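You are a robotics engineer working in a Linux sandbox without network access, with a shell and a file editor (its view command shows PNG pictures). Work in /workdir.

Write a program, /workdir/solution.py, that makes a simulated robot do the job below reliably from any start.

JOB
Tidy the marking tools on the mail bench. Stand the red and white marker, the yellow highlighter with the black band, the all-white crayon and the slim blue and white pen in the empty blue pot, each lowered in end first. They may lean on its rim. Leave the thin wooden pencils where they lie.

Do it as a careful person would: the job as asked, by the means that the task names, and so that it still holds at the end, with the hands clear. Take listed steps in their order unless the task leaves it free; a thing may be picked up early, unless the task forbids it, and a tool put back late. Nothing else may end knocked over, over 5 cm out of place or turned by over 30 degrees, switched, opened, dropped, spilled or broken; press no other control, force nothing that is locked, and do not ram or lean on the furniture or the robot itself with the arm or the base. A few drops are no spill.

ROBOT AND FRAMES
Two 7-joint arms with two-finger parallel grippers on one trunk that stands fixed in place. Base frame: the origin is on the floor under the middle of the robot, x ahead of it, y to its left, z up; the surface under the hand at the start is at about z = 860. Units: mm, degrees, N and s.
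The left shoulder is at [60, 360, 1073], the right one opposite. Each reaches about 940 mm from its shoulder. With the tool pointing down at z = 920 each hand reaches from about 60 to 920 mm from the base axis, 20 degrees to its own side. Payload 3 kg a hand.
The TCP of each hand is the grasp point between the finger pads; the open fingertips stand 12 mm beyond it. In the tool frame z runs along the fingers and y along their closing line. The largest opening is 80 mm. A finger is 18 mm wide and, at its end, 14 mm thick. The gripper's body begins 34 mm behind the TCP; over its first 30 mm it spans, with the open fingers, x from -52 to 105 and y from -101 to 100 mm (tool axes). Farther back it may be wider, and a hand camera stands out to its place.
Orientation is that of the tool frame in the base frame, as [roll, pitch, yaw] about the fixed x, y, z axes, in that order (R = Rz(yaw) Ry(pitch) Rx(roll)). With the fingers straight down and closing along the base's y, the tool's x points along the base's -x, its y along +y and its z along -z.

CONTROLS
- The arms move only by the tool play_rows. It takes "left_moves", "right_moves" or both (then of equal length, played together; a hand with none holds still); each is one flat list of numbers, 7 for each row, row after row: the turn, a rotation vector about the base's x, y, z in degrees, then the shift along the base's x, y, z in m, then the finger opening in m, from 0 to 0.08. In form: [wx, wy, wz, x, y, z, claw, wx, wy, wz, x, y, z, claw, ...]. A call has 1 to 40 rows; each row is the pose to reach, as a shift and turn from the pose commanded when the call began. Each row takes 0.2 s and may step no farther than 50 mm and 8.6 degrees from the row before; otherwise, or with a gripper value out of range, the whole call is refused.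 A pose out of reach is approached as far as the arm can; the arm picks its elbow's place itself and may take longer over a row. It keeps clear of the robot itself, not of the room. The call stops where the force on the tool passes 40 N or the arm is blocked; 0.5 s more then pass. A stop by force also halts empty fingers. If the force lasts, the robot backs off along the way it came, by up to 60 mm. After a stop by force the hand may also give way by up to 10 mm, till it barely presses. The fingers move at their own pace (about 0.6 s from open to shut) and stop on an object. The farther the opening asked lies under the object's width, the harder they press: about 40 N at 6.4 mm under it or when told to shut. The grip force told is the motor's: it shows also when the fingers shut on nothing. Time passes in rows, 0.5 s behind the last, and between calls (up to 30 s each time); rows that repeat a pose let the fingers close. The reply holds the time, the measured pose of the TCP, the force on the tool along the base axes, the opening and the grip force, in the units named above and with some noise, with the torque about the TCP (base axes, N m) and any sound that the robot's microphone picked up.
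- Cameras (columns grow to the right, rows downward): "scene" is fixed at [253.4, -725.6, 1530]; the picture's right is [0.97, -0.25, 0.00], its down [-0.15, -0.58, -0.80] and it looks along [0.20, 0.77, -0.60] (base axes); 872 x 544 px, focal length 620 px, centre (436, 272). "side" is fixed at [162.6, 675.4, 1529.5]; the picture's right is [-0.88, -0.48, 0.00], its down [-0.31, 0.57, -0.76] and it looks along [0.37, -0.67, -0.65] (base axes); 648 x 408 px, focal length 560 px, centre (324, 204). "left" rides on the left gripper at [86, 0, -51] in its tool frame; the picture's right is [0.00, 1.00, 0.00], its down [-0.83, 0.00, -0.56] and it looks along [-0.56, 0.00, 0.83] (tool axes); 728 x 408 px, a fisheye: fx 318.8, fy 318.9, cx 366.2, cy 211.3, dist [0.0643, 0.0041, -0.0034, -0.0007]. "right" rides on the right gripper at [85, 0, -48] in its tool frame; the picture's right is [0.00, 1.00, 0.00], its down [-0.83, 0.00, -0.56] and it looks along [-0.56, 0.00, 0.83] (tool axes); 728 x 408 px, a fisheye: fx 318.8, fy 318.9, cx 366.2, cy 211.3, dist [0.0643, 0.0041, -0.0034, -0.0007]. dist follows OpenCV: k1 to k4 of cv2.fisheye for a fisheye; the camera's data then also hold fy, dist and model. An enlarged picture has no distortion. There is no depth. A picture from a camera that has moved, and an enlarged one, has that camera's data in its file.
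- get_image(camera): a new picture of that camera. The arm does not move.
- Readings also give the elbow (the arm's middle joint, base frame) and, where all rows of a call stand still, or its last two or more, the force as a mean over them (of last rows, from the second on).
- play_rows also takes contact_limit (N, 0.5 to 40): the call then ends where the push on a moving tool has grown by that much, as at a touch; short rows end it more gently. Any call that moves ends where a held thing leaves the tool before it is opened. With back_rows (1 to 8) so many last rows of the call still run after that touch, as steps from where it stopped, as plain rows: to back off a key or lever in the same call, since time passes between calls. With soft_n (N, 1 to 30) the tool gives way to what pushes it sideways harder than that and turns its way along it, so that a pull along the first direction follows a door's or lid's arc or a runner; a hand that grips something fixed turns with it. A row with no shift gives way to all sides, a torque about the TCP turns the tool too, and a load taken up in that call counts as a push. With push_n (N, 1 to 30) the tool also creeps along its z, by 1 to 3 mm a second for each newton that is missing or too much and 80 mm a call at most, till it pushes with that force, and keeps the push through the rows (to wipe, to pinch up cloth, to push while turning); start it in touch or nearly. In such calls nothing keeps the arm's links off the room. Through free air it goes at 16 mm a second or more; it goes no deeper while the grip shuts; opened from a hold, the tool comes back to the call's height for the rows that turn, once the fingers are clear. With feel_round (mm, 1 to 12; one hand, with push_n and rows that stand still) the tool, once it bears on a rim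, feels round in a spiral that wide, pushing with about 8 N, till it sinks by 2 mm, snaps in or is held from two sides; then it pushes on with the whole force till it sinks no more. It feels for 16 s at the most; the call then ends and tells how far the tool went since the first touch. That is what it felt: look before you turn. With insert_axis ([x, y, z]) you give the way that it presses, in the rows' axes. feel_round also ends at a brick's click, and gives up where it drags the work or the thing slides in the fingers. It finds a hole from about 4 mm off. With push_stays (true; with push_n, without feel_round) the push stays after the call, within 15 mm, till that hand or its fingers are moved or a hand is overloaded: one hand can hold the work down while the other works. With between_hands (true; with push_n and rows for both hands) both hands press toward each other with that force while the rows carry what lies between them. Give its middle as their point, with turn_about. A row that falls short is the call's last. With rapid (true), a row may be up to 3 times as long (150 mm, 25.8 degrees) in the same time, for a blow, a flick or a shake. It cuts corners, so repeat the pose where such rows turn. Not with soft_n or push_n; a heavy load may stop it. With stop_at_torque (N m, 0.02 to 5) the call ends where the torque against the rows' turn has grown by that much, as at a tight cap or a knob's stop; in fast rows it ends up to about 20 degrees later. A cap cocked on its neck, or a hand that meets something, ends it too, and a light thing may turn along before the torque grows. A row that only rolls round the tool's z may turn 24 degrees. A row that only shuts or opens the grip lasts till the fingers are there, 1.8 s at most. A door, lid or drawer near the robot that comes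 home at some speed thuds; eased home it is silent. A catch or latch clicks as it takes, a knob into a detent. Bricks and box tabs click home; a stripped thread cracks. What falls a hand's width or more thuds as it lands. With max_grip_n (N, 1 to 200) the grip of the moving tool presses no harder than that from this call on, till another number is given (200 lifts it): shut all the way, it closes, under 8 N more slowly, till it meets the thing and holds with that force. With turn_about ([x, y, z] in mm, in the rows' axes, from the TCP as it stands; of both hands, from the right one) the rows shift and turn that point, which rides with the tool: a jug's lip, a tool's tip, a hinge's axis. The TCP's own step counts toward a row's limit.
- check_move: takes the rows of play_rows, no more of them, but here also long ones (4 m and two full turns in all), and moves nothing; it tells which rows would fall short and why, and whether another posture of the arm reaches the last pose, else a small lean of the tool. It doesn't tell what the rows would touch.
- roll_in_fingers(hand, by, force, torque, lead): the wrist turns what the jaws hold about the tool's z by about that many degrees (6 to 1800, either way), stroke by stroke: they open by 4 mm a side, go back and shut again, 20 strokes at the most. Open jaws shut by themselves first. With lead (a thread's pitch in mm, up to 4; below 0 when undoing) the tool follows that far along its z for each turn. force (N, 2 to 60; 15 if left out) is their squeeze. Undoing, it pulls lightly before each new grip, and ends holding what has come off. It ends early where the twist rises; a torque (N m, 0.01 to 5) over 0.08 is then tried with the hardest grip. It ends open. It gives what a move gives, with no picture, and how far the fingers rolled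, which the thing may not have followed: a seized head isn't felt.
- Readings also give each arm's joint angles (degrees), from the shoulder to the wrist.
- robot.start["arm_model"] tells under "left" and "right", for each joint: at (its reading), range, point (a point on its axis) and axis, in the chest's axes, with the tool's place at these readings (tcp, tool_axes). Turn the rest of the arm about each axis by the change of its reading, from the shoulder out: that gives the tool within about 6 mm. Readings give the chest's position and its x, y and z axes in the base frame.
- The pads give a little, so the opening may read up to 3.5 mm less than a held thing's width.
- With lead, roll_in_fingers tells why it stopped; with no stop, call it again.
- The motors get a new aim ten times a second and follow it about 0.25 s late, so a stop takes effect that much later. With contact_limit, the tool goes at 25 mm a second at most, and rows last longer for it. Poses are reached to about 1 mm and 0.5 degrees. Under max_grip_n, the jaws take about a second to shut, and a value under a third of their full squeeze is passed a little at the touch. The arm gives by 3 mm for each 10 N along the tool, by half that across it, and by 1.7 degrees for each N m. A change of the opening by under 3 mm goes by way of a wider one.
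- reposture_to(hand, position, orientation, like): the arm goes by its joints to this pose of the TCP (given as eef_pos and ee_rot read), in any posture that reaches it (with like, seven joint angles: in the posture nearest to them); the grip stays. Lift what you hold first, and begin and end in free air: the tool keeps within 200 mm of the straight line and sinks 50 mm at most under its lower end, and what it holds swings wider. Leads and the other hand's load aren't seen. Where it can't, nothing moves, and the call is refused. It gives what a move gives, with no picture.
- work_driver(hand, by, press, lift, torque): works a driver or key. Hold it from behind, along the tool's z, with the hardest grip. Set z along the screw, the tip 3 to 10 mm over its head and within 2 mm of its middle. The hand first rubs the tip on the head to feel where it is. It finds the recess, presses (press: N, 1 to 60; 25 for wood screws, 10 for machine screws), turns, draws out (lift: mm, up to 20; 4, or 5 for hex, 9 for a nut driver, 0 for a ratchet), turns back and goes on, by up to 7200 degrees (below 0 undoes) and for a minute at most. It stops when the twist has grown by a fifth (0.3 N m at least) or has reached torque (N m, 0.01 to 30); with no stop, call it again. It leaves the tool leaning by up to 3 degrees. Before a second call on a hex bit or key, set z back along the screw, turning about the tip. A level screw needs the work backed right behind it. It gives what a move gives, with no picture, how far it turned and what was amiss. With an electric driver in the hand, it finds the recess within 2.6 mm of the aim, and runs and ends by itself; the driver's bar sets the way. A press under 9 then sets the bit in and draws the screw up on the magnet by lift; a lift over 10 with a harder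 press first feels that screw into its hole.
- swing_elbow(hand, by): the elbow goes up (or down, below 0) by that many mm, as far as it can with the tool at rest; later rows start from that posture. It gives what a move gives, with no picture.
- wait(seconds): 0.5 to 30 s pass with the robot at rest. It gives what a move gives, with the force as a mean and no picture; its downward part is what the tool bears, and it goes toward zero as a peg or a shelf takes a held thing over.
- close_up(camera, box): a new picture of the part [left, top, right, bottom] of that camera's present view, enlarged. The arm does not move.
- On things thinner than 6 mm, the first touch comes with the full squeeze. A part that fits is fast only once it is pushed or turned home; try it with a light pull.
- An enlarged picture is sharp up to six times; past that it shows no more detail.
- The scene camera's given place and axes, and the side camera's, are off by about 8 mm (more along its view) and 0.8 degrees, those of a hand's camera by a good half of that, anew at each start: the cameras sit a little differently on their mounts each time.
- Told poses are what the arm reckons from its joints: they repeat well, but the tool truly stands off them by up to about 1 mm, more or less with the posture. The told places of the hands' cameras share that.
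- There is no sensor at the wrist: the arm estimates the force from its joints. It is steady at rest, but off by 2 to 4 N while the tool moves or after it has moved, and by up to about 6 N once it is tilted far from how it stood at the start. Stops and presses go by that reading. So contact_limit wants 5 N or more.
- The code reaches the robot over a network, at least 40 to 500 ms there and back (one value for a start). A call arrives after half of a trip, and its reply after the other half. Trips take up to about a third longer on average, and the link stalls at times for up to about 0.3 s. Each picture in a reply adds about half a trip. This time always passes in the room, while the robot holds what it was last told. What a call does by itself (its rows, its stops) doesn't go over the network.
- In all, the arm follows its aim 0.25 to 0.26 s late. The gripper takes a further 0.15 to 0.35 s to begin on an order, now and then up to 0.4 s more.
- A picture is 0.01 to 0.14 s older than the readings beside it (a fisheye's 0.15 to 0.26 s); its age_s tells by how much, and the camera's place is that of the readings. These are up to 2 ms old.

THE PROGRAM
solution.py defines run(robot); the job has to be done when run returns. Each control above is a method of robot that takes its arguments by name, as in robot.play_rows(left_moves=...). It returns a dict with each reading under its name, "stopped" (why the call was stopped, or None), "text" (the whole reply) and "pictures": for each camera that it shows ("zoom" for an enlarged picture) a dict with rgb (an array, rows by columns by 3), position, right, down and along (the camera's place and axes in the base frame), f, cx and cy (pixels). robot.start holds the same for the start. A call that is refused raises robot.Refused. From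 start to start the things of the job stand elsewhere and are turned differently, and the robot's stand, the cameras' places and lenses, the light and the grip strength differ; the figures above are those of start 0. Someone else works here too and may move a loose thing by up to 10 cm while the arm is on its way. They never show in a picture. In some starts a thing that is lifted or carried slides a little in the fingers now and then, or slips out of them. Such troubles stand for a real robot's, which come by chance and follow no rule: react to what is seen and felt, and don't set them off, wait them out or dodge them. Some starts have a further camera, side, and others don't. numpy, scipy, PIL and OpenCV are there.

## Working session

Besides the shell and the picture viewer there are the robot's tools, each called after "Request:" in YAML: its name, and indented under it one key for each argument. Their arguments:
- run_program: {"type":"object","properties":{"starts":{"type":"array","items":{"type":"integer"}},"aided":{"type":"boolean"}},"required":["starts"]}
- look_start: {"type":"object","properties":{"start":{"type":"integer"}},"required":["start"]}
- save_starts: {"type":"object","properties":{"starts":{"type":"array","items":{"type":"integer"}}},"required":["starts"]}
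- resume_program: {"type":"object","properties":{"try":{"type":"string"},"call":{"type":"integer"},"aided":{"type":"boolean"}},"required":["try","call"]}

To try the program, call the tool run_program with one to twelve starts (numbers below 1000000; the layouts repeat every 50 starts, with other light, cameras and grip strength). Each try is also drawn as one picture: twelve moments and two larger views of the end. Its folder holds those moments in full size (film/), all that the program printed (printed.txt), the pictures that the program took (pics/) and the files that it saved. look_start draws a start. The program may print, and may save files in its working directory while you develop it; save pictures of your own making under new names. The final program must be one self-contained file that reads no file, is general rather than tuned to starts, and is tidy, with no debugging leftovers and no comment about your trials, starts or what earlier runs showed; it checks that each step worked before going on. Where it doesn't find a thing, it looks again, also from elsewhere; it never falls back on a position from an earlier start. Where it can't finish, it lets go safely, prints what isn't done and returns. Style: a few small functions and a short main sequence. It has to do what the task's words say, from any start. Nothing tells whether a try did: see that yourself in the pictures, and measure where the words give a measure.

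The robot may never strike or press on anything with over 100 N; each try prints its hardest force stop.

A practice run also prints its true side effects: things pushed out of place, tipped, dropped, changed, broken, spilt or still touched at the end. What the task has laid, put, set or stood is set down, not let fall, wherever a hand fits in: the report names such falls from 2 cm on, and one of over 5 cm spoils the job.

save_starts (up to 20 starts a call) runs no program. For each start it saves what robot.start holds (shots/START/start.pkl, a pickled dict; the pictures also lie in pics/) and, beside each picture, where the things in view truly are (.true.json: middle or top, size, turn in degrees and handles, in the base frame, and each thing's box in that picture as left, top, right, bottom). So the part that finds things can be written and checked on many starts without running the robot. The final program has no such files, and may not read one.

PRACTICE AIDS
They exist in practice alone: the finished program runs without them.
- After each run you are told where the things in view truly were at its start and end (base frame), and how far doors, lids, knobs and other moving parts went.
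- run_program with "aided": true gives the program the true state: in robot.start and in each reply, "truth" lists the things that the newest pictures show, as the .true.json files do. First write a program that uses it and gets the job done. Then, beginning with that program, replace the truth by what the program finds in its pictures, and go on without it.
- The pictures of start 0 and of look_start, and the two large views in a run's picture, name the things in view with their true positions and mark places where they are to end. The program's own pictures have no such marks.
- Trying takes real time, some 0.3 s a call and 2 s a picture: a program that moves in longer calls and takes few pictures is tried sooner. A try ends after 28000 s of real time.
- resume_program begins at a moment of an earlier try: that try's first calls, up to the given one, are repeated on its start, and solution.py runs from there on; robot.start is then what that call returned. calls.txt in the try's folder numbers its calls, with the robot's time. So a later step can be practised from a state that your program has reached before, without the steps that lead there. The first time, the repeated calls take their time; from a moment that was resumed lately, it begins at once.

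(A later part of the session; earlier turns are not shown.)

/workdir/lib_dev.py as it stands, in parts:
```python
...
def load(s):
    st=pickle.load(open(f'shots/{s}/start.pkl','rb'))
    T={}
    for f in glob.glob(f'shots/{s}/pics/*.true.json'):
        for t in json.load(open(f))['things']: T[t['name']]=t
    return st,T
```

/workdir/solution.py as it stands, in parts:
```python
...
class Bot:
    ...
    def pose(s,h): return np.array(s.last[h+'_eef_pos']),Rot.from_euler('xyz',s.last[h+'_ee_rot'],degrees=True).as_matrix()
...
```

View /workdir/pics/a.png

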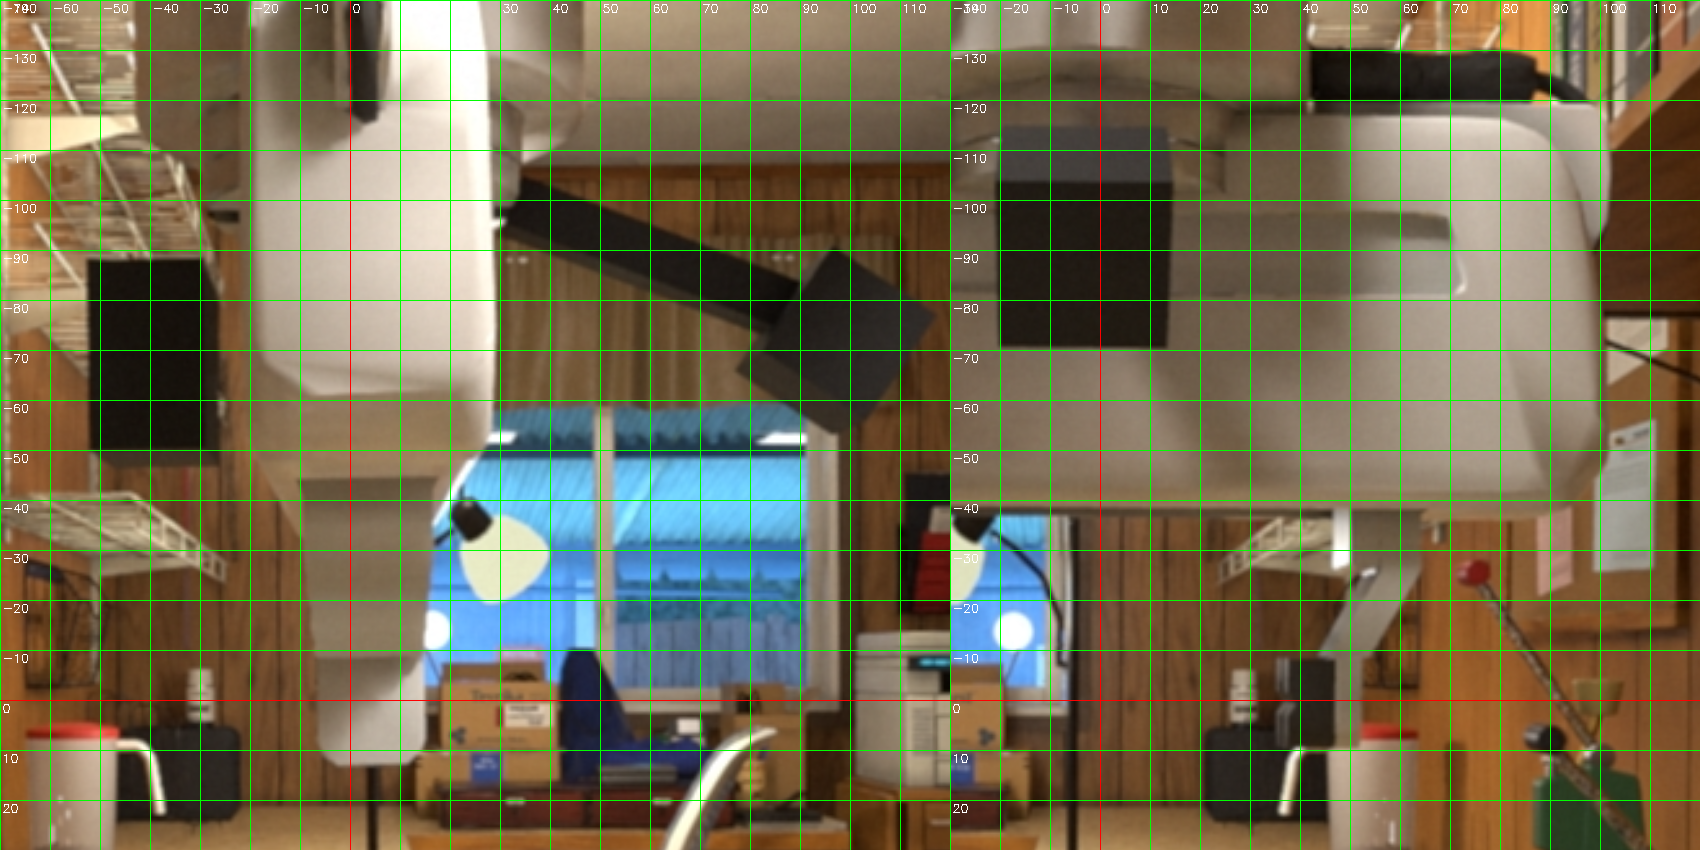

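```bash
cd /workdir; cat > kin.py <<'E'
import numpy as np
from scipy.spatial.transform import Rotation as Rot
UP=np.array([0,0,1.])
def tilted(az,a):
    d=np.array([np.cos(np.radians(az)),np.sin(np.radians(az)),0]); a=np.radians(a)
    x=d*np.cos(a)+UP*np.sin(a); z=d*np.sin(a)-UP*np.cos(a)
    return np.c_[x,np.cross(z,x),z]
class Kin:
    def __init__(s,st,h):
        m=st['arm_model'][h]; c=np.array(st['chest position'])
        s.at=np.array(m['at']); s.rng=np.array(m['range']); s.pt=np.array(m['point'])+c; s.ax=np.array(m['axis']); s.tcp=np.array(m['tcp'])+c; s.R=np.array(m['tool_axes']).T
    def fk(s,q):
        Rs=Rot.from_rotvec(s.ax*np.radians(q-s.at)[:,None]).as_matrix()
        R=np.eye(3);t=np.zeros(3);P=[];A=[]
        for i in range(7):
            P.append(R@s.pt[i]+t);A.append(R@s.ax[i])
            t=t+R@(s.pt[i]-Rs[i]@s.pt[i]);R=R@Rs[i]
        return R@s.tcp+t,R@s.R,np.array(P),np.array(A)
    def step(s,q,p,R,n=3,W=np.ones(7)):
        for _ in range(n):
            p0,R0,P,A=s.fk(q)
            e=np.r_[(p-p0)/1000,Rot.from_matrix(R@R0.T).as_rotvec()*.3]
            J=np.r_[np.cross(A,p0-P).T/1000,A.T*.3]*W
            q=np.clip(q+W*np.degrees(J.T@np.linalg.solve(J@J.T+1e-5*np.eye(6),e)),*s.rng.T)
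        return q,np.linalg.norm(e)*1000
    def follow(s,q,p,R):
        p0,R0,_,_=s.fk(q); w=Rot.from_matrix(R@R0.T).as_rotvec(); n=int(max(np.linalg.norm(w)/.1,np.linalg.norm(p-p0)/30))+1
        for i in range(1,n+1): q,e=s.step(q,p0+(p-p0)*i/n,Rot.from_rotvec(w*i/n).as_matrix()@R0)
        return q,e
E
cat > t.py <<'E'
from kin import *; from lib_dev import *
np.set_printoptions(precision=1,suppress=True)
st,T=load(0)
for h,seq in [('left',[([450,220,1170],tilted(180,34)),([450,120,1150],tilted(90,-56))]),('right',[([450,-220,1170],tilted(180,34)),([450,-130,1100],tilted(180,0)),([450,-130,1100],tilted(90,0))])]:
    k=Kin(st,h);q=k.at
    for p,R in seq:
        q,e=k.follow(q,np.array(p,float),R);print(h,q,e)
E
python3 t.py; grep ^move runs/002_start0/printed.txt
```

```text
left [  6.   -4.5   8.7 107.3   9.2 110.1  15. ] 0.0021079593577628163
left [  28.8  -26.2  -11.7  143.9   59.6   58.3 -104.5] 0.002930104424927691
right [ 10.1  -4.4   4.7 107.3   9.  110.   15.2] 0.0006652402049741106
right [ 15.2 -18.2  14.1 133.3   4.8  64.5  26.6] 0.004516589221889131
right [  2.8 -19.6  25.4 133.2   9.2  65.  113. ] 1.5957671246764191e-06
move left [ 450  220 1170] -> [ 449.4  220.6 1170.1] None [] [6.0, -4.6, 8.6, 107.4, 9.1, 110.0, 15.1]
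move right [ 450 -220 1170] -> [ 449.9 -219.7 1170.5] None [] [10.0, -4.7, 4.8, 107.5, 9.2, 109.7, 15.2]
move right [ 450 -130 1100] -> [ 449.7 -130.2 1099.1] None [] [15.0, -17.8, 14.4, 132.8, 4.6, 65.2, 26.9]
move left [ 450  120 1150] -> [ 450.6  120.1 1149.6] None [] [29.4, -26.0, -12.3, 143.8, 59.5, 58.2, -105.0]
move right [ 450 -130 1100] -> [ 450.3 -129.8 1099.6] None [] [2.5, -19.5, 25.8, 133.0, 9.1, 65.1, 113.4]
```

```bash
cd /workdir; cat > t.py <<'E'
from kin import *; from lib_dev import *
np.set_printoptions(precision=0,suppress=True,linewidth=200)
st,T=load(0)
k=Kin(st,'right')
q0,_=k.follow(k.at,np.array([450,-300,1100.]),tilted(180,0))
def via(q,p,az,a):
    p0=k.fk(q)[0];worst=0;mm=999
    for t in np.linspace(0,1,25)[1:]:
        q,e=k.step(q,p0+(p-p0)*t,tilted(180+(az-180)*t,a*t),2);worst=max(worst,e);mm=min(mm,np.minimum(q-k.rng[:,0],k.rng[:,1]-q).min())
    return q,worst,mm
for a,z in[(45,875),(35,875),(-45,980),(-55,980),(-45,1100)]:
  print('tilt',a,z,list(range(0,361,30)))
  for p in [(280,-400),(280,-100),(450,-400),(450,-200),(450,0),(600,-200),(550,60),(330,130),(470,130),(350,260)]:
    out=[]
    for az in range(0,361,30):
        q,w,mm=via(q0,np.array([*p,z],float),az,a)
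        out.append('%3d/%3d'%(mm,k.fk(q)[2][5][2]-860) if w<3 and mm>1 else '   -   ')
    print('%12s'%(p,),' '.join(out))
E
time python3 t.py
```

```text
tilt 45 875 [0, 30, 60, 90, 120, 150, 180, 210, 240, 270, 300, 330, 360]
 (280, -400)    -       -       -      1/216  10/221  15/223  16/223  12/222   5/219    -       -       -       -   
 (280, -100)    -       -       -      4/214  11/214  21/216  26/219  27/222  28/223  27/222  24/218  13/214    -   
 (450, -400)    -       -     18/212  28/215  31/219  31/222  31/223  31/221  31/217  23/213  15/212    -       -   
 (450, -200)    -       -     18/213  23/211  31/214  31/218  31/222  31/223  31/221  31/217  28/212  19/211    -   
    (450, 0)    -       -       -     31/206  31/205  31/209  31/215  31/221  31/223  31/219  31/213  31/207  31/206
 (600, -200)    -       -     32/204  32/203  32/209  32/216  32/222  32/223  32/217  32/210  32/205  32/203    -   
   (550, 60)    -       -       -     32/192  32/195  32/202  32/212    -       -     32/214  32/206  32/199    -   
  (330, 130)    -       -       -       -     31/201  31/202  31/208  31/216  31/222  31/222  31/217  31/210  31/204
  (470, 130)    -       -       -       -     32/193  32/199  32/208    -       -     32/218  32/210  32/202  32/196
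  (350, 260)    -       -       -       -     31/183  31/189  31/198    -       -       -     31/210  31/203  31/195
tilt 35 875 [0, 30, 60, 90, 120, 150, 180, 210, 240, 270, 300, 330, 360]
 (280, -400)    -       -       -       -      4/231   9/234  10/234   7/233    -       -       -       -       -   
 (280, -100)    -       -       -       -      9/222  17/227  22/231  24/234  24/234  23/232  19/228  11/222    -   
 (450, -400)    -       -     17/220  25/225  30/230  31/234  31/234  31/232  30/228  21/223  15/219    -       -   
 (450, -200)    -       -       -     22/219  30/224  31/229  31/233  31/234  31/232  31/227  26/222  19/217    -   
    (450, 0)    -       -       -     31/208  31/213  31/220  31/228  31/233  31/234  31/231  31/224  31/216  31/209
 (600, -200)    -       -     32/205  32/212  32/220  32/228  32/233  32/234  32/230  32/222  32/214  32/206    -   
   (550, 60)    -       -     20/176  32/193  32/205  32/216  32/226  32/233  32/234  32/228  32/219  32/208  32/197
  (330, 130)    -       -       -       -     30/205  30/212  30/221  30/229  30/234  30/234  30/229  30/221  30/212
  (470, 130)    -       -      4/163  31/188  31/200  31/211  31/222  31/231  31/234  31/231  31/223  31/213  31/202
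  (350, 260)    -       -       -      6/164  31/186  31/200  31/213    -       -       -     31/226  31/216  31/205
tilt -45 980 [0, 30, 60, 90, 120, 150, 180, 210, 240, 270, 300, 330, 360]
 (280, -400)    -       -       -       -       -       -       -       -       -       -      3/297   7/312  10/323
 (280, -100)    -       -       -       -      7/289   3/267    -       -       -       -       -      6/302  10/320
 (450, -400)    -       -       -       -      6/269    -       -       -      7/264  12/290  16/312    -       -   
 (450, -200)    -       -       -       -      5/290   9/262   1/222    -      5/245  11/281    -     18/323  20/328
    (450, 0)    -       -       -       -       -       -       -       -       -     17/293  19/303  21/315  22/324
 (600, -200)    -       -       -       -       -      4/292    -       -     23/291  25/301  26/313  27/322  27/328
   (550, 60)    -       -       -       -       -       -     11/285  21/274  26/276  26/286  27/297  27/308    -   
  (330, 130)    -       -       -       -       -       -       -       -       -       -     16/295  17/306  19/317
  (470, 130)    -       -       -       -       -       -      6/290  18/277    -     24/283  24/294  25/305    -   
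  (350, 260)    -       -       -       -       -       -       -       -       -     22/265  22/283  22/295    -   
tilt -55 980 [0, 30, 60, 90, 120, 150, 180, 210, 240, 270, 300, 330, 360]
 (280, -400)    -       -       -       -       -       -       -       -       -       -      2/274   6/291  10/304
 (280, -100)    -       -       -       -      6/266   1/245    -       -       -       -       -      4/280    -   
 (450, -400)    -       -       -       -      3/248    -       -       -      4/240  10/265  14/285    -       -   
 (450, -200)    -       -       -       -      5/267   6/239    -       -      2/215   8/255  13/282    -       -   
    (450, 0)    -       -       -       -       -      8/263    -       -       -       -       -     19/298  20/306
 (600, -200)    -       -       -       -       -       -       -       -       -       -     24/296  25/305  26/310
   (550, 60)    -       -       -       -       -       -       -       -       -     24/276  24/282  25/289    -   
  (330, 130)    -       -       -       -       -       -     15/242    -       -       -       -       -       -   
  (470, 130)    -       -       -       -       -       -       -       -       -       -     22/280  23/287    -   
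  (350, 260)    -       -       -       -       -       -       -       -       -       -       -     20/279    -   
tilt -45 1100 [0, 30, 60, 90, 120, 150, 180, 210, 240, 270, 300, 330, 360]
 (280, -400)    -       -     11/404   4/381    -       -       -       -       -      6/381  10/402  14/423  16/438
 (280, -100)    -       -       -       -     15/395  11/372   3/347    -       -       -      8/383  13/409  16/431
 (450, -400)    -       -       -     15/400  13/372   3/340    -      6/341  14/370  18/397  21/422    -     22/448
 (450, -200)    -       -       -       -     21/394  16/365   7/334   5/326  11/353  17/385  21/412  23/436  24/447
    (450, 0)    -       -       -       -       -     20/395  24/364  21/329  21/349  23/386  24/409  25/427  26/441
 (600, -200)    -       -       -       -      7/409  29/385  28/347  27/343  28/383  29/407  29/426  30/439  30/448
   (550, 60)    -       -       -       -       -     10/406  30/384  30/345  30/359  30/389  30/407  30/422    -   
  (330, 130)    -       -       -       -       -       -     23/376  21/347  20/325  20/372  21/397  22/416  23/432
  (470, 130)    -       -       -       -       -       -     22/393  28/362  28/341  28/382  28/402  28/418    -   
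  (350, 260)    -       -       -       -       -       -       -       -     26/338  26/361  26/389  26/406    -   
real	0m5.627s
user	0m5.724s
sys	0m0.040s
```

```bash
cd /workdir; cat > motion.py <<'E'
import itertools
import cv2
import numpy as np
from scipy.spatial import cKDTree
from scipy.spatial.transform import Rotation as Rot

BENCH = 860.0
UP = np.array([0.0, 0.0, 1.0])


def turn_of(poses):
    return Rot.from_euler("xyz", np.asarray(poses)[..., 3:], degrees=True)


def steps_between(a, b, mm=40.0, degrees=7.5):
    span = np.atleast_2d(b - a)
    count = max(np.linalg.norm(span[:, :3], axis=1).max() / mm,
                (np.abs(span[:, 3]) + np.linalg.norm(span[:, 4:], axis=1)).max() / degrees)
    return np.linspace(a, b, int(count) + 2)[1:]


class Arm:
    def __init__(self, robot, name):
        self.robot, self.name = robot, name
        self.side = 1 if name == "left" else -1
        self.model = {key: np.array(value) for key, value in robot.start["arm_model"][name].items()}
        self.chest = np.array(robot.start["chest position"])
        self.opening = 80.0
        self.read(robot.start, 180.0)

    def read(self, reply, yaw):
        middle = np.array([180.0, 0.0, yaw])
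        angles = (np.array(reply[self.name + "_ee_rot"]) - middle + 180) % 360 - 180 + middle
        self.pose = np.r_[reply[self.name + "_eef_pos"], angles]
        self.joints = np.array(reply[self.name + "_joint angles"])
        self.width = reply[self.name + "_width"]
        self.reply = reply

    def move(self, *goals, opening=None, mm=40.0, **options):
        self.opening = self.opening if opening is None else opening
        corners = [self.pose, *np.array(goals, float)]
        path = [p for a, b in zip(corners, corners[1:]) for p in steps_between(a, b, mm)] + corners[-1:]
        for first in range(0, len(path), 40):
            part = np.array(path[first:first + 40])
            turns = (turn_of(part) * turn_of(self.pose).inv()).as_rotvec(degrees=True)
            rows = np.c_[turns, (part - self.pose)[:, :3] / 1000, np.full(len(part), self.opening / 1000)]
            reply = self.robot.play_rows(**{self.name + "_moves": rows.ravel().tolist()}, **options)
            self.read(reply, part[-1, 5])
            if reply["stopped"]:
                return False
        return np.abs(self.pose - corners[-1]).max() < 4

    def reckon(self, joints):
        m = self.model
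        turn, shift, points, axes = Rot.identity(len(joints)), self.chest, [], []
        for point, axis, angle in zip(m["point"], m["axis"], (joints - m["at"]).T):
            points.append(turn.apply(point) + shift)
            axes.append(turn.apply(axis))
            turn = turn * Rot.from_rotvec(np.outer(angle, axis), degrees=True)
            shift = points[-1] - turn.apply(point)
        return (turn.apply(m["tcp"]) + shift, turn * Rot.from_matrix(m["tool_axes"].T),
                np.stack(points, 1), np.stack(axes, 1))

    def rehearse(self, routes):
        joints = np.tile(self.joints, (len(routes), 1))
        low, high = self.model["range"].T
        corners = [np.tile(self.pose, (len(routes), 1)), *np.swapaxes(routes, 0, 1)]
        spare = np.full(len(routes), 90.0)
        for a, b in zip(corners, corners[1:]):
            for goal in steps_between(a, b):
                before = joints
                for _ in range(3):
                    tcp, turn, points, axes = self.reckon(joints)
                    error = np.c_[goal[:, :3] - tcp, (turn_of(goal) * turn.inv()).as_rotvec() * 300]
                    jac = np.concatenate([np.cross(axes, tcp[:, None] - points), axes * 300], 2)
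                    step = jac @ np.linalg.solve(jac.swapaxes(1, 2) @ jac + 20 * np.eye(6), error[..., None])
                    joints = joints + np.degrees(step[..., 0])
                spare = np.minimum(spare, np.minimum(joints - low, high - joints).min(1))
                spare[(np.linalg.norm(error, axis=1) > 2) | (np.abs(joints - before).max(1) > 30)] = -90
        return spare, joints
E
cat > exp.py <<'E'

import json
LOG=[]
def snap(robot,arm,tag,box=None):
    r=robot.get_image(camera=arm.name) if box is None else robot.close_up(camera=arm.name,box=box)
    LOG.append(dict(tag=tag,arm=arm.name,pose=arm.pose.tolist(),width=arm.width,truth=r.get('truth')))
    json.dump(LOG,open('log.json','w'))
    return {t['name']:t for t in r['truth']}
def brief(T,n): t=T.get(n); return t and (n,t['centre'],t['yaw'],t['tilt'],t['foot_top_z'],t['size'])
def survey(side):
    return [[470,170*side,1200,180,-22,180],[480,330*side,1130,180,-34,180-40*side],[400,440*side,1150,180,12,180-90*side]]
def balls():
    B=[(0,y,z,r) for y in range(-78,79,13) for z,r in[(-60,26),(-85,27)]]+[(0,y,-47,13) for y in(-90,90)]
    B+=[(-40,y,z,16) for y in(-9,9) for z in(-55,-73)]+[(93,0,-69,22),(60,0,-85,10)]
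    B+=[(0,y,-130,45) for y in(-55,0,55)]+[(0,0,z,58) for z in(-170,-210,-250)]
    return np.array(B,float)
def run(robot):
    arms={n:Arm(robot,n) for n in('left','right')}
    T={}
    for a in arms.values():
        for p in survey(a.side):
            a.move(p); T.update(snap(robot,a,'survey'))
    for k,(name,L,r,inset) in enumerate([('marker',135,8,22),('highlighter',135,7.5,22),('lumber crayon',115,7,13),('pen',135,4.5,20)]):
        t=T[name]; c=np.array(t['centre']); pot=np.array(T['pencil pot']['centre']); pot[2]=BENCH
        pc=np.array(T['sample parcel']['centre'])
        ob=[[pc[0]+x,pc[1]+y,z] for x in range(-50,51,10) for y in range(-70,71,10) for z in(890,910,930)]
        ob+=[[pot[0]+38*np.cos(w),pot[1]+38*np.sin(w),z] for w in np.arange(0,6.3,.3) for z in range(870,1001 if k else 951,10)]
        ob+=[[pc[0]+180,pc[1]+353+y,1080] for y in range(-50,51,10)]
        tree=cKDTree(ob); B=balls()
        a=arms['left' if c[1]+pot[1]*.5>0 else 'right']; o=arms['right' if a.side>0 else 'left']
        phi=np.radians([135,225,315,45][k]); u=np.array([np.cos(phi),np.sin(phi),0])
        foot=pot+u*13+UP*4; lean=Rot.from_rotvec(np.cross(UP,u)*np.radians(5)); ax=lean.apply(UP)
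        cands=[]
        for end,tilt,wrap in itertools.product((0,180),(45,35),(-360,0,360)):
            yaw=t['yaw']+end+wrap
            if abs(yaw-180)>220: continue
            d=np.array([np.cos(np.radians(yaw)),np.sin(np.radians(yaw)),0])
            g=np.r_[(c-d*(L/2-inset+2))[:2],BENCH+15,180,-tilt,yaw]
            cl=(tree.query(turn_of(g).apply(B[:,:3])+g[:3])[0]-B[:,3]).min()
            if cl<3: continue
            tip=turn_of(g).inv().apply(c+d*L/2-g[:3])
            for az in range(-30,391,30):
                R=lean*turn_of([0,0,0,180,90-tilt,az]); e=R.as_euler('xyz',degrees=True); e=(e-[180,0,az]+180)%360-180+[180,0,az]
                p=np.r_[foot-R.apply(tip),e]; hi=p+np.r_[ax*150,0,0,0]; up=g+[0,0,180,0,0,0]
                cands.append((min(cl,20)+tilt-abs(az-yaw)*.02-abs(az-(180-90*a.side))*.05,[up,g,up,hi,p]))
        sp,q=a.rehearse(np.array([c[1] for c in cands]))
        i=np.argmax(np.minimum(sp,15)*2+[c[0] for c in cands]-1000*(sp<3)); up,g,_,hi,p=cands[i][1]
        print(name,a.name,'cands',len(cands),(sp>3).sum(),'spare',sp[i],g.round(),p.round(),q[i].round())
        def mv(tag,*gs,**kw):
            ok=a.move(*gs,**kw); TT={t['name']:t for t in a.reply['truth']}
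            print('  ',tag,a.reply['time'],ok,a.reply['stopped'],(a.pose-gs[-1]).round(1) if gs else '',a.width,a.reply[a.name+'_wrist_force'],brief(TT,name),TT.get('pencil pot',{}).get('centre'),[l for l in a.reply['text'].split('\n') if 'sound' in l or 'heard' in l])
        mv('up',up,opening=36); snap(robot,a,'high '+name)
        mv('low',g+[0,0,50,0,0,0]); snap(robot,a,'low '+name); T.update(snap(robot,a,'lowzoom '+name,[266,0,466,408]))
        mv('down',g,contact_limit=8)
        mv('shut',opening=0); snap(robot,a,'shut '+name)
        mv('lift',up); snap(robot,a,'lift '+name)
        mv('hi',hi); snap(robot,a,'held '+name);  snap(robot,o,'obs '+name);snap(robot,o,'obszoom '+name,[216,100,516,400])
        mv('mid',p+np.r_[ax*60,0,0,0],mm=15)
        mv('in',p-np.r_[ax*4,0,0,0],contact_limit=6); print(a.joints)
        mv('open',opening=2*r+10)
        mv('back',a.pose+np.r_[turn_of(a.pose).apply([0,0,-30])+UP*20,0,0,0],a.pose+np.r_[turn_of(a.pose).apply([0,0,-30])+UP*80,0,0,0])
        snap(robot,a,'after '+name)
        v=np.r_[0,0,0,180,-25,a.pose[5]]; v[:3]=pot+UP*290-turn_of(v).apply([86,0,-50])
        mv('top',v,opening=80); T.update(snap(robot,a,'top '+name)); snap(robot,a,'topzoom '+name,[246,40,486,280])
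        mv('park',survey(a.side)[-1])
E
cat motion.py exp.py > solution.py
```

```text
(no output)
```

Request:
run_program:
  starts: [0,1,2,3]
  aided: true

```text
start 0: the program ran to its end; ended at 136 s after 104 calls; force stops 0; side effects: none; picture: runs/003_start0/film.png
truly, at the start (base frame, mm): marker middle [412.0, -247.0, 868.0], turned 105.0 degrees; pencil pot middle [323.0, -13.0, 905.0], turned -148.0 degrees; highlighter middle [483.0, -30.0, 867.0], turned -69.0 degrees; lumber crayon middle [336.0, 237.0, 867.0], turned 43.0 degrees; pen middle [489.0, 108.0, 864.0], turned -48.0 degrees; hole punch lever middle [828.0, 330.0, 1051.0], turned to -0.0 degrees (shut 0.0, open 36.0); heavy stapler lever middle [808.0, 123.0, 1043.0], turned to -0.0 degrees (shut 0.0, open 24.0); sign in a laminating pouch middle [570.0, 285.0, 860.0], turned 178.0 degrees; sign in a laminating pouch middle [570.0, 425.0, 861.0], turned -179.0 degrees; postage meter clear key middle [769.0, -387.0, 978.0], slid to -0.0 (shut 0.0, open 3.0); sample parcel middle [550.0, -230.0, 895.0], turned -88.0 degrees; staple driver middle [841.0, 123.0, 937.0], slid to 0.0 (shut -1.0, open 13.0); postal scale tare key middle [629.0, -285.0, 888.0], slid to -0.0 (shut 0.0, open 3.0); postage meter seven key middle [796.0, -387.0, 978.0], slid to -0.0 (shut 0.0, open 3.0); postage meter zero key middle [769.0, -414.0, 978.0], slid to -0.0 (shut 0.0, open 3.0); punch pins middle [890.0, 330.0, 923.0], slid to 0.0 (shut -1.0, open 14.0)
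truly, at the end (base frame, mm): marker middle [303.0, -10.0, 932.0], turned -145.0 degrees; pencil pot middle [323.0, -13.0, 905.0], turned -148.0 degrees; highlighter middle [315.0, -23.0, 931.0], turned 102.0 degrees; lumber crayon middle [336.0, -25.0, 921.0], turned 92.0 degrees; pen middle [346.0, -9.0, 931.0], turned -14.0 degrees; sealed letter middle [557.0, -523.0, 870.0], turned -88.0 degrees; sealed letter middle [557.0, -519.0, 866.0], turned -90.0 degrees; sealed letter middle [557.0, -515.0, 862.0], turned -92.0 degrees; sign in a laminating pouch middle [570.0, 425.0, 861.0], turned -179.0 degrees; sample parcel middle [550.0, -230.0, 895.0], turned -88.0 degrees; contract middle [375.0, -660.0, 862.0], turned 177.0 degrees; sign in a laminating pouch middle [570.0, 285.0, 860.0], turned 178.0 degrees; postal scale tare key middle [629.0, -285.0, 888.0], slid to -0.0 (shut 0.0, open 3.0); postage meter power switch middle [758.0, -505.0, 979.0], turned to 12.0 degrees (shut -12.0, open 12.0); postage meter enter key middle [769.0, -441.0, 978.0], slid to -0.0 (shut 0.0, open 3.0); postage meter zero key middle [769.0, -414.0, 978.0], slid to -0.0 (shut 0.0, open 3.0)
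truly, parts that move: hole punch lever turns from 0 (shut) to 36 (open) degrees: -0 at the start, -0 to -0 on the way, -0 at the end; heavy stapler lever turns from 0 (shut) to 24 (open) degrees: -0 at the start, -0 to -0 on the way, -0 at the end; postage meter clear key slides from 0 (shut) to 3 (open) mm: -0 at the start, -0 to -0 on the way, -0 at the end; staple driver slides from -1 (shut) to 13 (open) mm: 0 at the start, 0 to 0 on the way, 0 at the end; postal scale tare key slides from 0 (shut) to 3 (open) mm: -0 at the start, -0 to -0 on the way, -0 at the end; postage meter seven key slides from 0 (shut) to 3 (open) mm: -0 at the start, -0 to -0 on the way, -0 at the end; postage meter zero key slides from 0 (shut) to 3 (open) mm: -0 at the start, -0 to -0 on the way, -0 at the end; punch pins slides from -1 (shut) to 14 (open) mm: 0 at the start, 0 to 0 on the way, 0 at the end
864.0, 979.0], [115.0, 13.0, 15.0]) [323.0, -13.0, 905.0] []
pen left cands 60 29 spare 17.589288781386756 [522.  71. 875. 180. -45. 132.] [339.  14. 980. 185.  48.  94.] [  58.  -15.  -12.  156.   86.   31. -118.]
   up 108.0 True None [-0.2 -0.2 -0.1 -0.2 -0.1  0.1] 35.9 [2.3, -0.2, -1.8] ('pen', [489.0, 108.0, 864.0], -48.0, 0, [860.0, 869.0], [135.0, 7.0, 9.0]) [323.0, -13.0, 905.0] []
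   low 109.8 True None [-0.3  0.7 -0.3  0.1  0.1 -0.1] 35.9 [0.2, -0.3, -1.3] ('pen', [489.0, 108.0, 864.0], -48.0, 0, [860.0, 869.0], [135.0, 7.0, 9.0]) [323.0, -13.0, 905.0] []
   down 112.8 True None [-0.1 -0.8  1.2  0.1  0.3 -0.1] 35.9 [0.6, -1.7, 0.7] ('pen', [489.0, 108.0, 864.0], -48.0, 0, [860.0, 869.0], [135.0, 7.0, 9.0]) [323.0, -13.0, 905.0] []
   shut 114.2 True None  6.1 [-0.8, 0.6, 2.5] ('pen', [489.0, 108.0, 865.0], -48.0, 0, [860.0, 869.0], [135.0, 7.0, 9.0]) [323.0, -13.0, 905.0] []
   lift 116.1 True None [-0.2 -0.2 -0.5 -0.4  0.   0.2] 6.1 [1.9, -0.4, -2.0] ('pen', [489.0, 108.0, 1043.0], -48.0, 1, [1038.0, 1048.0], [135.0, 7.0, 9.0]) [323.0, -13.0, 905.0] []
   hi 120.0 True None [ 0.4 -0.1 -0.6  0.3 -0.   0.2] 6.1 [1.6, 4.2, -2.5] ('pen', [346.0, 9.0, 1080.0], 43.0, 93, [1012.0, 1148.0], [135.0, 7.0, 9.0]) [323.0, -13.0, 905.0] []
   mid 122.4 True None [ 0.2  0.8  0.2  0.4 -0.1  0.2] 6.1 [2.3, 2.4, -0.7] ('pen', [340.0, 4.0, 991.0], 42.0, 93, [923.0, 1059.0], [135.0, 7.0, 9.0]) [323.0, -13.0, 905.0] []
   in 125.8 False stopped in row 3 (left hand): the force on the tool changed by as much as was asked; the commanded pose now lies on the row's line, as far along as the tool got [ 0.5 -0.8  4.7 -0.5  0.1 -0.5] 6.1 [0.3, 3.3, -0.7] ('pen', [337.0, -2.0, 932.0], 44.0, 93, [864.0, 999.0], [135.0, 7.0, 9.0]) [323.0, -13.0, 905.0] []
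[  56.8  -15.   -10.5  155.7   86.7   30.9 -118.6]
   open 126.9 True None  19.2 [0.1, 3.0, -1.7] ('pen', [346.0, -9.0, 931.0], -14.0, 87, [864.0, 998.0], [135.0, 7.0, 9.0]) [323.0, -13.0, 905.0] []
   back 128.5 True None [-0.3  0.   0.3  0.1  0.   0. ] 19.2 [2.0, 0.8, -1.9] ('pen', [346.0, -9.0, 931.0], -14.0, 87, [864.0, 998.0], [135.0, 7.0, 9.0]) [323.0, -13.0, 905.0] []
   top 131.6 True None [ 0.5  0.2 -0.8 -0.2  0.   0.1] 80.1 [1.3, 1.4, -0.1] ('pen', [346.0, -9.0, 931.0], -14.0, 87, [864.0, 998.0], [135.0, 7.0, 9.0]) [323.0, -13.0, 905.0] []
   park 135.5 True None [-0.8  0.3  0.1  0.1  0.1 -0.2] 80.1 [2.1, 0.8, -3.7] ('pen', [346.0, -9.0, 931.0], -14.0, 87, [864.0, 998.0], [135.0, 7.0, 9.0]) [323.0, -13.0, 905.0] []

start 1: the program ran to its end; ended at 144 s after 104 calls; force stops 0; side effects: none; picture: runs/003_start1/film.png
truly, at the start (base frame, mm): marker middle [502.0, -38.0, 868.0], turned -148.0 degrees; pencil pot middle [391.0, -145.0, 905.0], turned -179.0 degrees; highlighter middle [371.0, -283.0, 867.0], turned 69.0 degrees; lumber crayon middle [279.0, -128.0, 867.0], turned -87.0 degrees; pen middle [369.0, 168.0, 864.0], turned -25.0 degrees; sample parcel middle [550.0, -330.0, 895.0], turned -88.0 degrees; hole punch lever middle [827.0, 230.0, 1051.0], turned to -0.0 degrees (shut 0.0, open 36.0); heavy stapler lever middle [808.0, 23.0, 1043.0], turned to -0.0 degrees (shut 0.0, open 24.0); postal scale tare key middle [629.0, -385.0, 888.0], slid to -0.0 (shut 0.0, open 3.0); sign in a laminating pouch middle [570.0, 185.0, 860.0], turned 178.0 degrees; postage meter clear key middle [769.0, -487.0, 978.0], slid to -0.0 (shut 0.0, open 3.0); postage meter zero key middle [769.0, -514.0, 978.0], slid to -0.0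 (shut 0.0, open 3.0); postal scale middle [723.0, -330.0, 882.0], turned -90.0 degrees; postage meter enter key middle [769.0, -541.0, 978.0], slid to -0.0 (shut 0.0, open 3.0); sealed letter middle [557.0, -623.0, 870.0], turned -88.0 degrees; sealed letter middle [557.0, -619.0, 866.0], turned -90.0 degrees
truly, at the end (base frame, mm): marker middle [400.0, -131.0, 931.0], turned -161.0 degrees; pencil pot middle [391.0, -145.0, 905.0], turned 179.0 degrees; highlighter middle [380.0, -148.0, 926.0], turned -16.0 degrees; lumber crayon middle [279.0, -128.0, 867.0], turned -87.0 degrees; pen middle [306.0, 225.0, 864.0], turned -26.0 degrees; sample parcel middle [550.0, -330.0, 895.0], turned -88.0 degrees; postal scale tare key middle [629.0, -385.0, 888.0], slid to -0.0 (shut 0.0, open 3.0); sign in a laminating pouch middle [570.0, 325.0, 861.0], turned -179.0 degrees; bid middle [375.0, 670.0, 862.0], turned -176.0 degrees; sealed letter middle [557.0, -623.0, 870.0], turned -88.0 degrees; sealed letter middle [557.0, -619.0, 866.0], turned -90.0 degrees; sealed letter middle [557.0, -615.0, 862.0], turned -92.0 degrees; postage meter clear key middle [769.0, -487.0, 978.0], slid to -0.0 (shut 0.0, open 3.0); sign in a laminating pouch middle [570.0, 185.0, 860.0], turned 178.0 degrees; contract middle [375.0, -760.0, 862.0], turned 177.0 degrees; postage meter seven key middle [796.0, -487.0, 978.0], slid to -0.0 (shut 0.0, open 3.0)
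truly, parts that move: hole punch lever turns from 0 (shut) to 36 (open) degrees: -0 at the start, -0 to -0 on the way, -0 at the end; heavy stapler lever turns from 0 (shut) to 24 (open) degrees: -0 at the start, -0 to -0 on the way, -0 at the end; postal scale tare key slides from 0 (shut) to 3 (open) mm: -0 at the start, -0 to -0 on the way, -0 at the end; postage meter clear key slides from 0 (shut) to 3 (open) mm: -0 at the start, -0 to -0 on the way, -0 at the end; postage meter zero key slides from 0 (shut) to 3 (open) mm: -0 at the start, -0 to -0 on the way, -0 at the end; postage meter enter key slides from 0 (shut) to 3 (open) mm: -0 at the start, -0 to -0 on the way, -0 at the end; laminator power switch turns from -12 (shut) to 12 (open) degrees: -12 at the start, -12 to -12 on the way, -12 at the end; laminator front upper roller turns from 0 (shut) to 360 (open) degrees: 0 at the start, 0 to 0 on the way, 0 at the end
0, 13.0, 15.0]) [391.0, -145.0, 905.0] []
pen left cands 90 11 spare 28.088381301299847 [414. 147. 875. 180. -45. 155.] [ 407. -118.  980.  185.   48.   94.] [  40.    8.   11.  130.   86.   29. -112.]
   up 116.3 True None [ 0.3  0.1 -0.2  0.  -0.1 -0.1] 36.5 [-0.8, -0.4, 1.2] ('pen', [369.0, 168.0, 864.0], -25.0, 0, [860.0, 869.0], [135.0, 7.0, 9.0]) [391.0, -145.0, 905.0] []
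   low 118.1 True None [-0.3 -0.1 -0.2  0.  -0.1 -0.2] 36.5 [-0.4, -1.1, 2.6] ('pen', [321.0, 211.0, 864.0], -25.0, 0, [860.0, 869.0], [135.0, 7.0, 9.0]) [391.0, -145.0, 905.0] []
   down 121.2 True None [0.2 0.  0.5 0.  0.  0.3] 36.5 [1.4, -1.0, 4.8] ('pen', [306.0, 225.0, 864.0], -26.0, 0, [860.0, 869.0], [135.0, 7.0, 9.0]) [391.0, -145.0, 905.0] []
   shut 122.3 True None  0.0 [-0.1, -1.3, 2.8] ('pen', [306.0, 225.0, 864.0], -26.0, 0, [860.0, 869.0], [135.0, 7.0, 9.0]) [391.0, -145.0, 905.0] []
   lift 124.3 True None [-0.1  0.1  0.1  0.   0.1  0.3] 0.0 [-0.2, -0.6, 1.2] ('pen', [306.0, 225.0, 864.0], -26.0, 0, [860.0, 869.0], [135.0, 7.0, 9.0]) [391.0, -145.0, 905.0] []
   hi 128.4 True None [-0.  -0.8  0.1 -0.3 -0.1  0. ] 0.0 [-0.2, -0.7, -0.7] ('pen', [306.0, 225.0, 864.0], -26.0, 0, [860.0, 869.0], [135.0, 7.0, 9.0]) [391.0, -145.0, 905.0] []
   mid 131.1 True None [ 0.3  0.2 -0.4 -0.2 -0.1 -0.4] 0.0 [0.1, -1.6, -0.2] ('pen', [306.0, 225.0, 864.0], -26.0, 0, [860.0, 869.0], [135.0, 7.0, 9.0]) [391.0, -145.0, 905.0] []
   in 133.2 False stopped in row 2 (left hand): the force on the tool changed by as much as was asked; the commanded pose now lies on the row's line, as far along as the tool got [ 2.8  2.5 36.3 -0.2 -0.1 -0.4] 0.0 [0.0, -2.1, 1.4] ('pen', [306.0, 225.0, 864.0], -26.0, 0, [860.0, 869.0], [135.0, 7.0, 9.0]) [391.0, -145.0, 905.0] []
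[  39.5    3.8   11.3  130.8   79.9   30.4 -105.6]
   open 134.3 True None  19.0 [-0.4, -1.9, -1.3] ('pen', [306.0, 225.0, 864.0], -26.0, 0, [860.0, 869.0], [135.0, 7.0, 9.0]) [391.0, -145.0, 905.0] []
   back 135.9 True None [-0.4  0.8  0.1  0.  -0.2  0.1] 19.0 [-0.8, -2.3, -0.9] ('pen', [306.0, 225.0, 864.0], -26.0, 0, [860.0, 869.0], [135.0, 7.0, 9.0]) [391.0, -145.0, 905.0] []
   top 139.1 True None [ 0.1 -0.6 -0.3 -0.3  0.1  0. ] 79.6 [0.7, -0.1, 1.1] ('pen', [306.0, 225.0, 864.0], -26.0, 0, [860.0, 869.0], [135.0, 7.0, 9.0]) [391.0, -145.0, 905.0] []
   park 143.6 True None [-0.4  0.4  0.1  0.2  0.   0. ] 79.6 [-0.8, -0.9, 0.6] ('pen', [306.0, 225.0, 864.0], -26.0, 0, [860.0, 869.0], [135.0, 7.0, 9.0]) [391.0, -145.0, 905.0] []

start 2: the program ran to its end; ended at 164 s after 104 calls; force stops 0; side effects: none; picture: runs/003_start2/film.png
truly, at the start (base frame, mm): marker middle [300.0, -8.0, 868.0], turned -92.0 degrees; pencil pot middle [529.0, 31.0, 905.0], turned -110.0 degrees; highlighter middle [490.0, -246.0, 867.0], turned -119.0 degrees; lumber crayon middle [346.0, -32.0, 867.0], turned 75.0 degrees; pen middle [420.0, 169.0, 864.0], turned 6.0 degrees; sample parcel middle [600.0, -280.0, 895.0], turned -88.0 degrees; postal scale tare key middle [679.0, -335.0, 888.0], slid to -0.0 (shut 0.0, open 3.0); sign in a laminating pouch middle [620.0, 235.0, 860.0], turned 178.0 degrees; postal scale middle [772.0, -280.0, 882.0], turned -90.0 degrees; sign in a laminating pouch middle [620.0, 375.0, 861.0], turned -179.0 degrees; hole punch lever middle [878.0, 280.0, 1051.0], turned to -0.0 degrees (shut 0.0, open 36.0); postage meter clear key middle [819.0, -437.0, 978.0], slid to -0.0 (shut 0.0, open 3.0)
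truly, at the end (base frame, mm): marker middle [510.0, 38.0, 932.0], turned -178.0 degrees; pencil pot middle [529.0, 31.0, 905.0], turned -110.0 degrees; highlighter middle [519.0, 22.0, 931.0], turned -92.0 degrees; lumber crayon middle [540.0, 19.0, 921.0], turned -54.0 degrees; pen middle [551.0, 38.0, 931.0], turned -16.0 degrees; sample parcel middle [600.0, -280.0, 895.0], turned -88.0 degrees; sign in a laminating pouch middle [620.0, 375.0, 861.0], turned -179.0 degrees; sealed letter middle [607.0, -573.0, 870.0], turned -88.0 degrees; sealed letter middle [607.0, -569.0, 866.0], turned -90.0 degrees; sealed letter middle [607.0, -565.0, 862.0], turned -92.0 degrees; contract middle [425.0, -710.0, 862.0], turned 177.0 degrees; postal scale tare key middle [679.0, -335.0, 888.0], slid to -0.0 (shut 0.0, open 3.0); bid middle [425.0, 720.0, 862.0], turned -176.0 degrees; sign in a laminating pouch middle [620.0, 235.0, 860.0], turned 178.0 degrees
truly, parts that move: postal scale tare key slides from 0 (shut) to 3 (open) mm: -0 at the start, -0 to -0 on the way, -0 at the end; hole punch lever turns from 0 (shut) to 36 (open) degrees: -0 at the start, -0 to -0 on the way, -0 at the end; postage meter clear key slides from 0 (shut) to 3 (open) mm: -0 at the start, -0 to -0 on the way, -0 at the end; heavy stapler lever turns from 0 (shut) to 24 (open) degrees: -0 at the start, -0 to -0 on the way, -0 at the end; laminator power switch turns from -12 (shut) to 12 (open) degrees: -12 at the start, -12 to -12 on the way, -12 at the end; postage meter zero key slides from 0 (shut) to 3 (open) mm: -0 at the start, -0 to -0 on the way, -0 at the end; postage meter enter key slides from 0 (shut) to 3 (open) mm: -0 at the start, -0 to -0 on the way, -0 at the end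; combs drawer slides from 0 (shut) to 368 (open) mm: 0 at the start, 0 to 0 on the way, 0 at the end
0, 921.0], -62.0, 90, [864.0, 979.0], [115.0, 13.0, 15.0]) [529.0, 31.0, 905.0] []
pen left cands 90 10 spare 29.43607297080345 [469. 174. 875. 180. -45. 186.] [545.  58. 980. 185.  48.  94.] [  20.    8.    2.  128.   69.   49. -117.]
   up 131.1 True None [-0.1 -0.1  0.6 -0.4 -0.3  0.3] 36.4 [0.8, 1.2, -0.2] ('pen', [420.0, 169.0, 864.0], 6.0, 0, [860.0, 869.0], [135.0, 7.0, 9.0]) [529.0, 31.0, 905.0] []
   low 133.2 True None [-0.5 -0.2 -0.7  0.5 -0.1 -0.4] 36.4 [1.4, -0.2, 0.1] ('pen', [420.0, 169.0, 864.0], 6.0, 0, [860.0, 869.0], [135.0, 7.0, 9.0]) [529.0, 31.0, 905.0] []
   down 136.9 True None [ 0.5  0.   0.2 -0.1  0.5 -0.1] 36.4 [1.3, -0.3, 0.7] ('pen', [420.0, 169.0, 864.0], 6.0, 0, [860.0, 869.0], [135.0, 7.0, 9.0]) [529.0, 31.0, 905.0] []
   shut 138.2 True None  6.5 [1.1, 0.1, 1.2] ('pen', [420.0, 169.0, 865.0], 6.0, 0, [860.0, 869.0], [135.0, 7.0, 9.0]) [529.0, 31.0, 905.0] []
   lift 140.5 True None [-0.5  0.2  0.  -0.2  0.   0.2] 6.5 [1.9, -1.3, 0.1] ('pen', [419.0, 169.0, 1045.0], 6.0, 0, [1040.0, 1050.0], [135.0, 7.0, 9.0]) [529.0, 31.0, 905.0] []
   hi 145.7 True None [ 1.  -0.   0.2 -0.2  0.1 -0.4] 6.5 [0.7, -1.0, -0.9] ('pen', [552.0, 53.0, 1081.0], 44.0, 93, [1013.0, 1149.0], [135.0, 7.0, 9.0]) [529.0, 31.0, 905.0] []
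   mid 149.2 True None [-0.7 -0.7 -0.1  0.5 -0.3  0.3] 6.5 [0.8, -2.4, 1.2] ('pen', [545.0, 48.0, 991.0], 36.0, 93, [923.0, 1059.0], [135.0, 7.0, 9.0]) [529.0, 31.0, 905.0] []
   in 152.7 False stopped in row 3 (left hand): the force on the tool changed by as much as was asked; the commanded pose now lies on the row's line, as far along as the tool got [ 0.3  0.7  4.8 -0.3 -0.3 -0.2] 6.5 [1.9, -1.4, 1.7] ('pen', [542.0, 45.0, 932.0], 39.0, 93, [864.0, 999.0], [135.0, 7.0, 9.0]) [529.0, 31.0, 905.0] []
[  20.     8.3    2.6  128.3   68.3   48.9 -116.4]
   open 154.0 True None  19.4 [1.6, -1.5, 1.1] ('pen', [551.0, 38.0, 931.0], -16.0, 86, [864.0, 998.0], [135.0, 7.0, 9.0]) [529.0, 31.0, 905.0] []
   back 155.8 True None [-0.3  0.3 -0.1  0.   0.   0. ] 19.4 [1.6, -2.7, -0.1] ('pen', [551.0, 38.0, 931.0], -16.0, 86, [864.0, 998.0], [135.0, 7.0, 9.0]) [529.0, 31.0, 905.0] []
   top 159.3 True None [ 0.2 -0.3  0.1 -0.3  0.2  0.4] 79.9 [1.1, 3.4, -0.2] ('pen', [551.0, 38.0, 931.0], -16.0, 86, [864.0, 998.0], [135.0, 7.0, 9.0]) [529.0, 31.0, 905.0] []
   park 163.6 True None [-0.3  0.1 -0.4  0.  -0.1 -0.4] 79.9 [1.0, -0.3, -0.3] ('pen', [551.0, 38.0, 931.0], -16.0, 86, [864.0, 998.0], [135.0, 7.0, 9.0]) [529.0, 31.0, 905.0] []

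start 3: the program ran to its end; ended at 142 s after 104 calls; force stops 0; side effects: none; picture: runs/003_start3/film.png
truly, at the start (base frame, mm): marker middle [457.0, -161.0, 868.0], turned 79.0 degrees; pencil pot middle [630.0, -120.0, 905.0], turned -23.0 degrees; highlighter middle [612.0, -256.0, 867.0], turned -180.0 degrees; lumber crayon middle [551.0, 264.0, 867.0], turned 169.0 degrees; pen middle [649.0, 249.0, 864.0], turned 110.0 degrees; sample parcel middle [750.0, -180.0, 895.0], turned -88.0 degrees; postal scale tare key middle [829.0, -235.0, 888.0], slid to -0.0 (shut 0.0, open 3.0); sign in a laminating pouch middle [770.0, 335.0, 860.0], turned 178.0 degrees; postage meter clear key middle [969.0, -337.0, 978.0], slid to -0.0 (shut 0.0, open 3.0); sealed letter middle [757.0, -473.0, 870.0], turned -88.0 degrees; sealed letter middle [757.0, -469.0, 866.0], turned -90.0 degrees; postage meter zero key middle [969.0, -364.0, 978.0], slid to -0.0 (shut 0.0, open 3.0)
truly, at the end (base frame, mm): marker middle [612.0, -110.0, 932.0], turned 177.0 degrees; pencil pot middle [630.0, -120.0, 905.0], turned -22.0 degrees; highlighter middle [612.0, -129.0, 932.0], turned 174.0 degrees; lumber crayon middle [641.0, -133.0, 921.0], turned 169.0 degrees; pen middle [645.0, -104.0, 930.0], turned -109.0 degrees; contract middle [575.0, -610.0, 862.0], turned 177.0 degrees
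truly, parts that move: postal scale tare key slides from 0 (shut) to 3 (open) mm: -0 at the start, -0 to -0 on the way, -0 at the end; postage meter clear key slides from 0 (shut) to 3 (open) mm: -0 at the start, -0 to -0 on the way, -0 at the end; postage meter zero key slides from 0 (shut) to 3 (open) mm: -0 at the start, -0 to -0 on the way, -0 at the end; combs drawer slides from 0 (shut) to 368 (open) mm: 0 at the start, 0 to 0 on the way, 0 at the end; envelope cupboard left door turns from 0 (shut) to 105 (open) degrees: 0 at the start, 0 to 0 on the way, 0 at the end; heavy stapler lever turns from 0 (shut) to 24 (open) degrees: -0 at the start, -0 to -0 on the way, -0 at the end; postage meter enter key slides from 0 (shut) to 3 (open) mm: -0 at the start, -0 to -0 on the way, -0 at the end; postage meter seven key slides from 0 (shut) to 3 (open) mm: -0 at the start, -0 to -0 on the way, -0 at the end
.0, 13.0, 15.0]) [630.0, -120.0, 905.0] []
pen left cands 60 23 spare 33.05967030756048 [666. 202. 875. 180. -45. 110.] [646. -93. 980. 185.  48.  94.] [ -6.  41.  46.  98.  30.  32. -85.]
   up 112.7 True None [ 1.2 -0.3 -0.3  0.1  0.  -0.5] 36.0 [0.1, -1.0, -0.8] ('pen', [649.0, 249.0, 864.0], 110.0, 0, [860.0, 869.0], [135.0, 7.0, 9.0]) [630.0, -120.0, 905.0] []
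   low 114.6 True None [-0.5  0.2 -0.1  0.1  0.   0.1] 36.0 [-0.3, -1.8, 0.4] ('pen', [649.0, 249.0, 864.0], 110.0, 0, [860.0, 869.0], [135.0, 7.0, 9.0]) [630.0, -120.0, 905.0] []
   down 117.7 True None [0.6 0.1 0.3 0.1 0.1 0.1] 36.0 [-0.5, -0.2, 0.5] ('pen', [649.0, 249.0, 864.0], 110.0, 0, [860.0, 869.0], [135.0, 7.0, 9.0]) [630.0, -120.0, 905.0] []
   shut 119.0 True None  6.6 [-0.7, -0.4, 0.1] ('pen', [649.0, 249.0, 865.0], 110.0, 0, [860.0, 869.0], [135.0, 7.0, 9.0]) [630.0, -120.0, 905.0] []
   lift 121.0 True None [-0.7 -0.1 -0.1 -0.3 -0.1  0.1] 6.6 [0.1, -0.1, 0.0] ('pen', [649.0, 249.0, 1044.0], 110.0, 0, [1040.0, 1049.0], [135.0, 7.0, 9.0]) [630.0, -120.0, 905.0] []
   hi 124.8 True None [ 0.2  0.3  0.4  0.4 -0.1  0.3] 6.6 [-0.4, 1.2, 1.8] ('pen', [653.0, -101.0, 1082.0], -116.0, 98, [1014.0, 1149.0], [135.0, 7.0, 9.0]) [630.0, -120.0, 905.0] []
   mid 127.6 True None [ 0.1  0.   0.2 -0.3 -0.2 -0.3] 6.6 [0.5, 1.5, 1.4] ('pen', [647.0, -107.0, 992.0], -114.0, 98, [924.0, 1059.0], [135.0, 7.0, 9.0]) [630.0, -120.0, 905.0] []
   in 131.0 False stopped in row 3 (left hand): the force on the tool changed by as much as was asked; the commanded pose now lies on the row's line, as far along as the tool got [-0.1  0.1  3.5  0.2  0.4  0. ] 6.6 [0.1, 2.0, 2.9] ('pen', [643.0, -111.0, 932.0], -114.0, 98, [864.0, 999.0], [135.0, 7.0, 9.0]) [630.0, -120.0, 905.0] []
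[ -5.6  41.2  45.8  97.7  30.7  32.4 -85.6]
   open 132.2 True None  18.5 [0.6, 2.2, 2.0] ('pen', [645.0, -104.0, 930.0], -109.0, 105, [864.0, 997.0], [135.0, 7.0, 9.0]) [630.0, -120.0, 905.0] []
   back 133.8 True None [-0.5  0.1  0.1  0.   0.   0. ] 18.5 [0.6, 1.8, 1.2] ('pen', [645.0, -104.0, 930.0], -109.0, 105, [864.0, 997.0], [135.0, 7.0, 9.0]) [630.0, -120.0, 905.0] []
   top 136.9 False None [ 4.4 33.3  2.9  1.6 23.   0. ] 79.5 [1.4, -0.5, 0.4] ('pen', [645.0, -104.0, 930.0], -109.0, 105, [864.0, 997.0], [135.0, 7.0, 9.0]) [630.0, -120.0, 905.0] []
   park 142.0 True None [-0.5  0.1  0.4  0.3  0.1  0.1] 79.5 [0.3, 0.1, 0.5] ('pen', [645.0, -104.0, 930.0], -109.0, 105, [864.0, 997.0], [135.0, 7.0, 9.0]) [630.0, -120.0, 905.0] []
```

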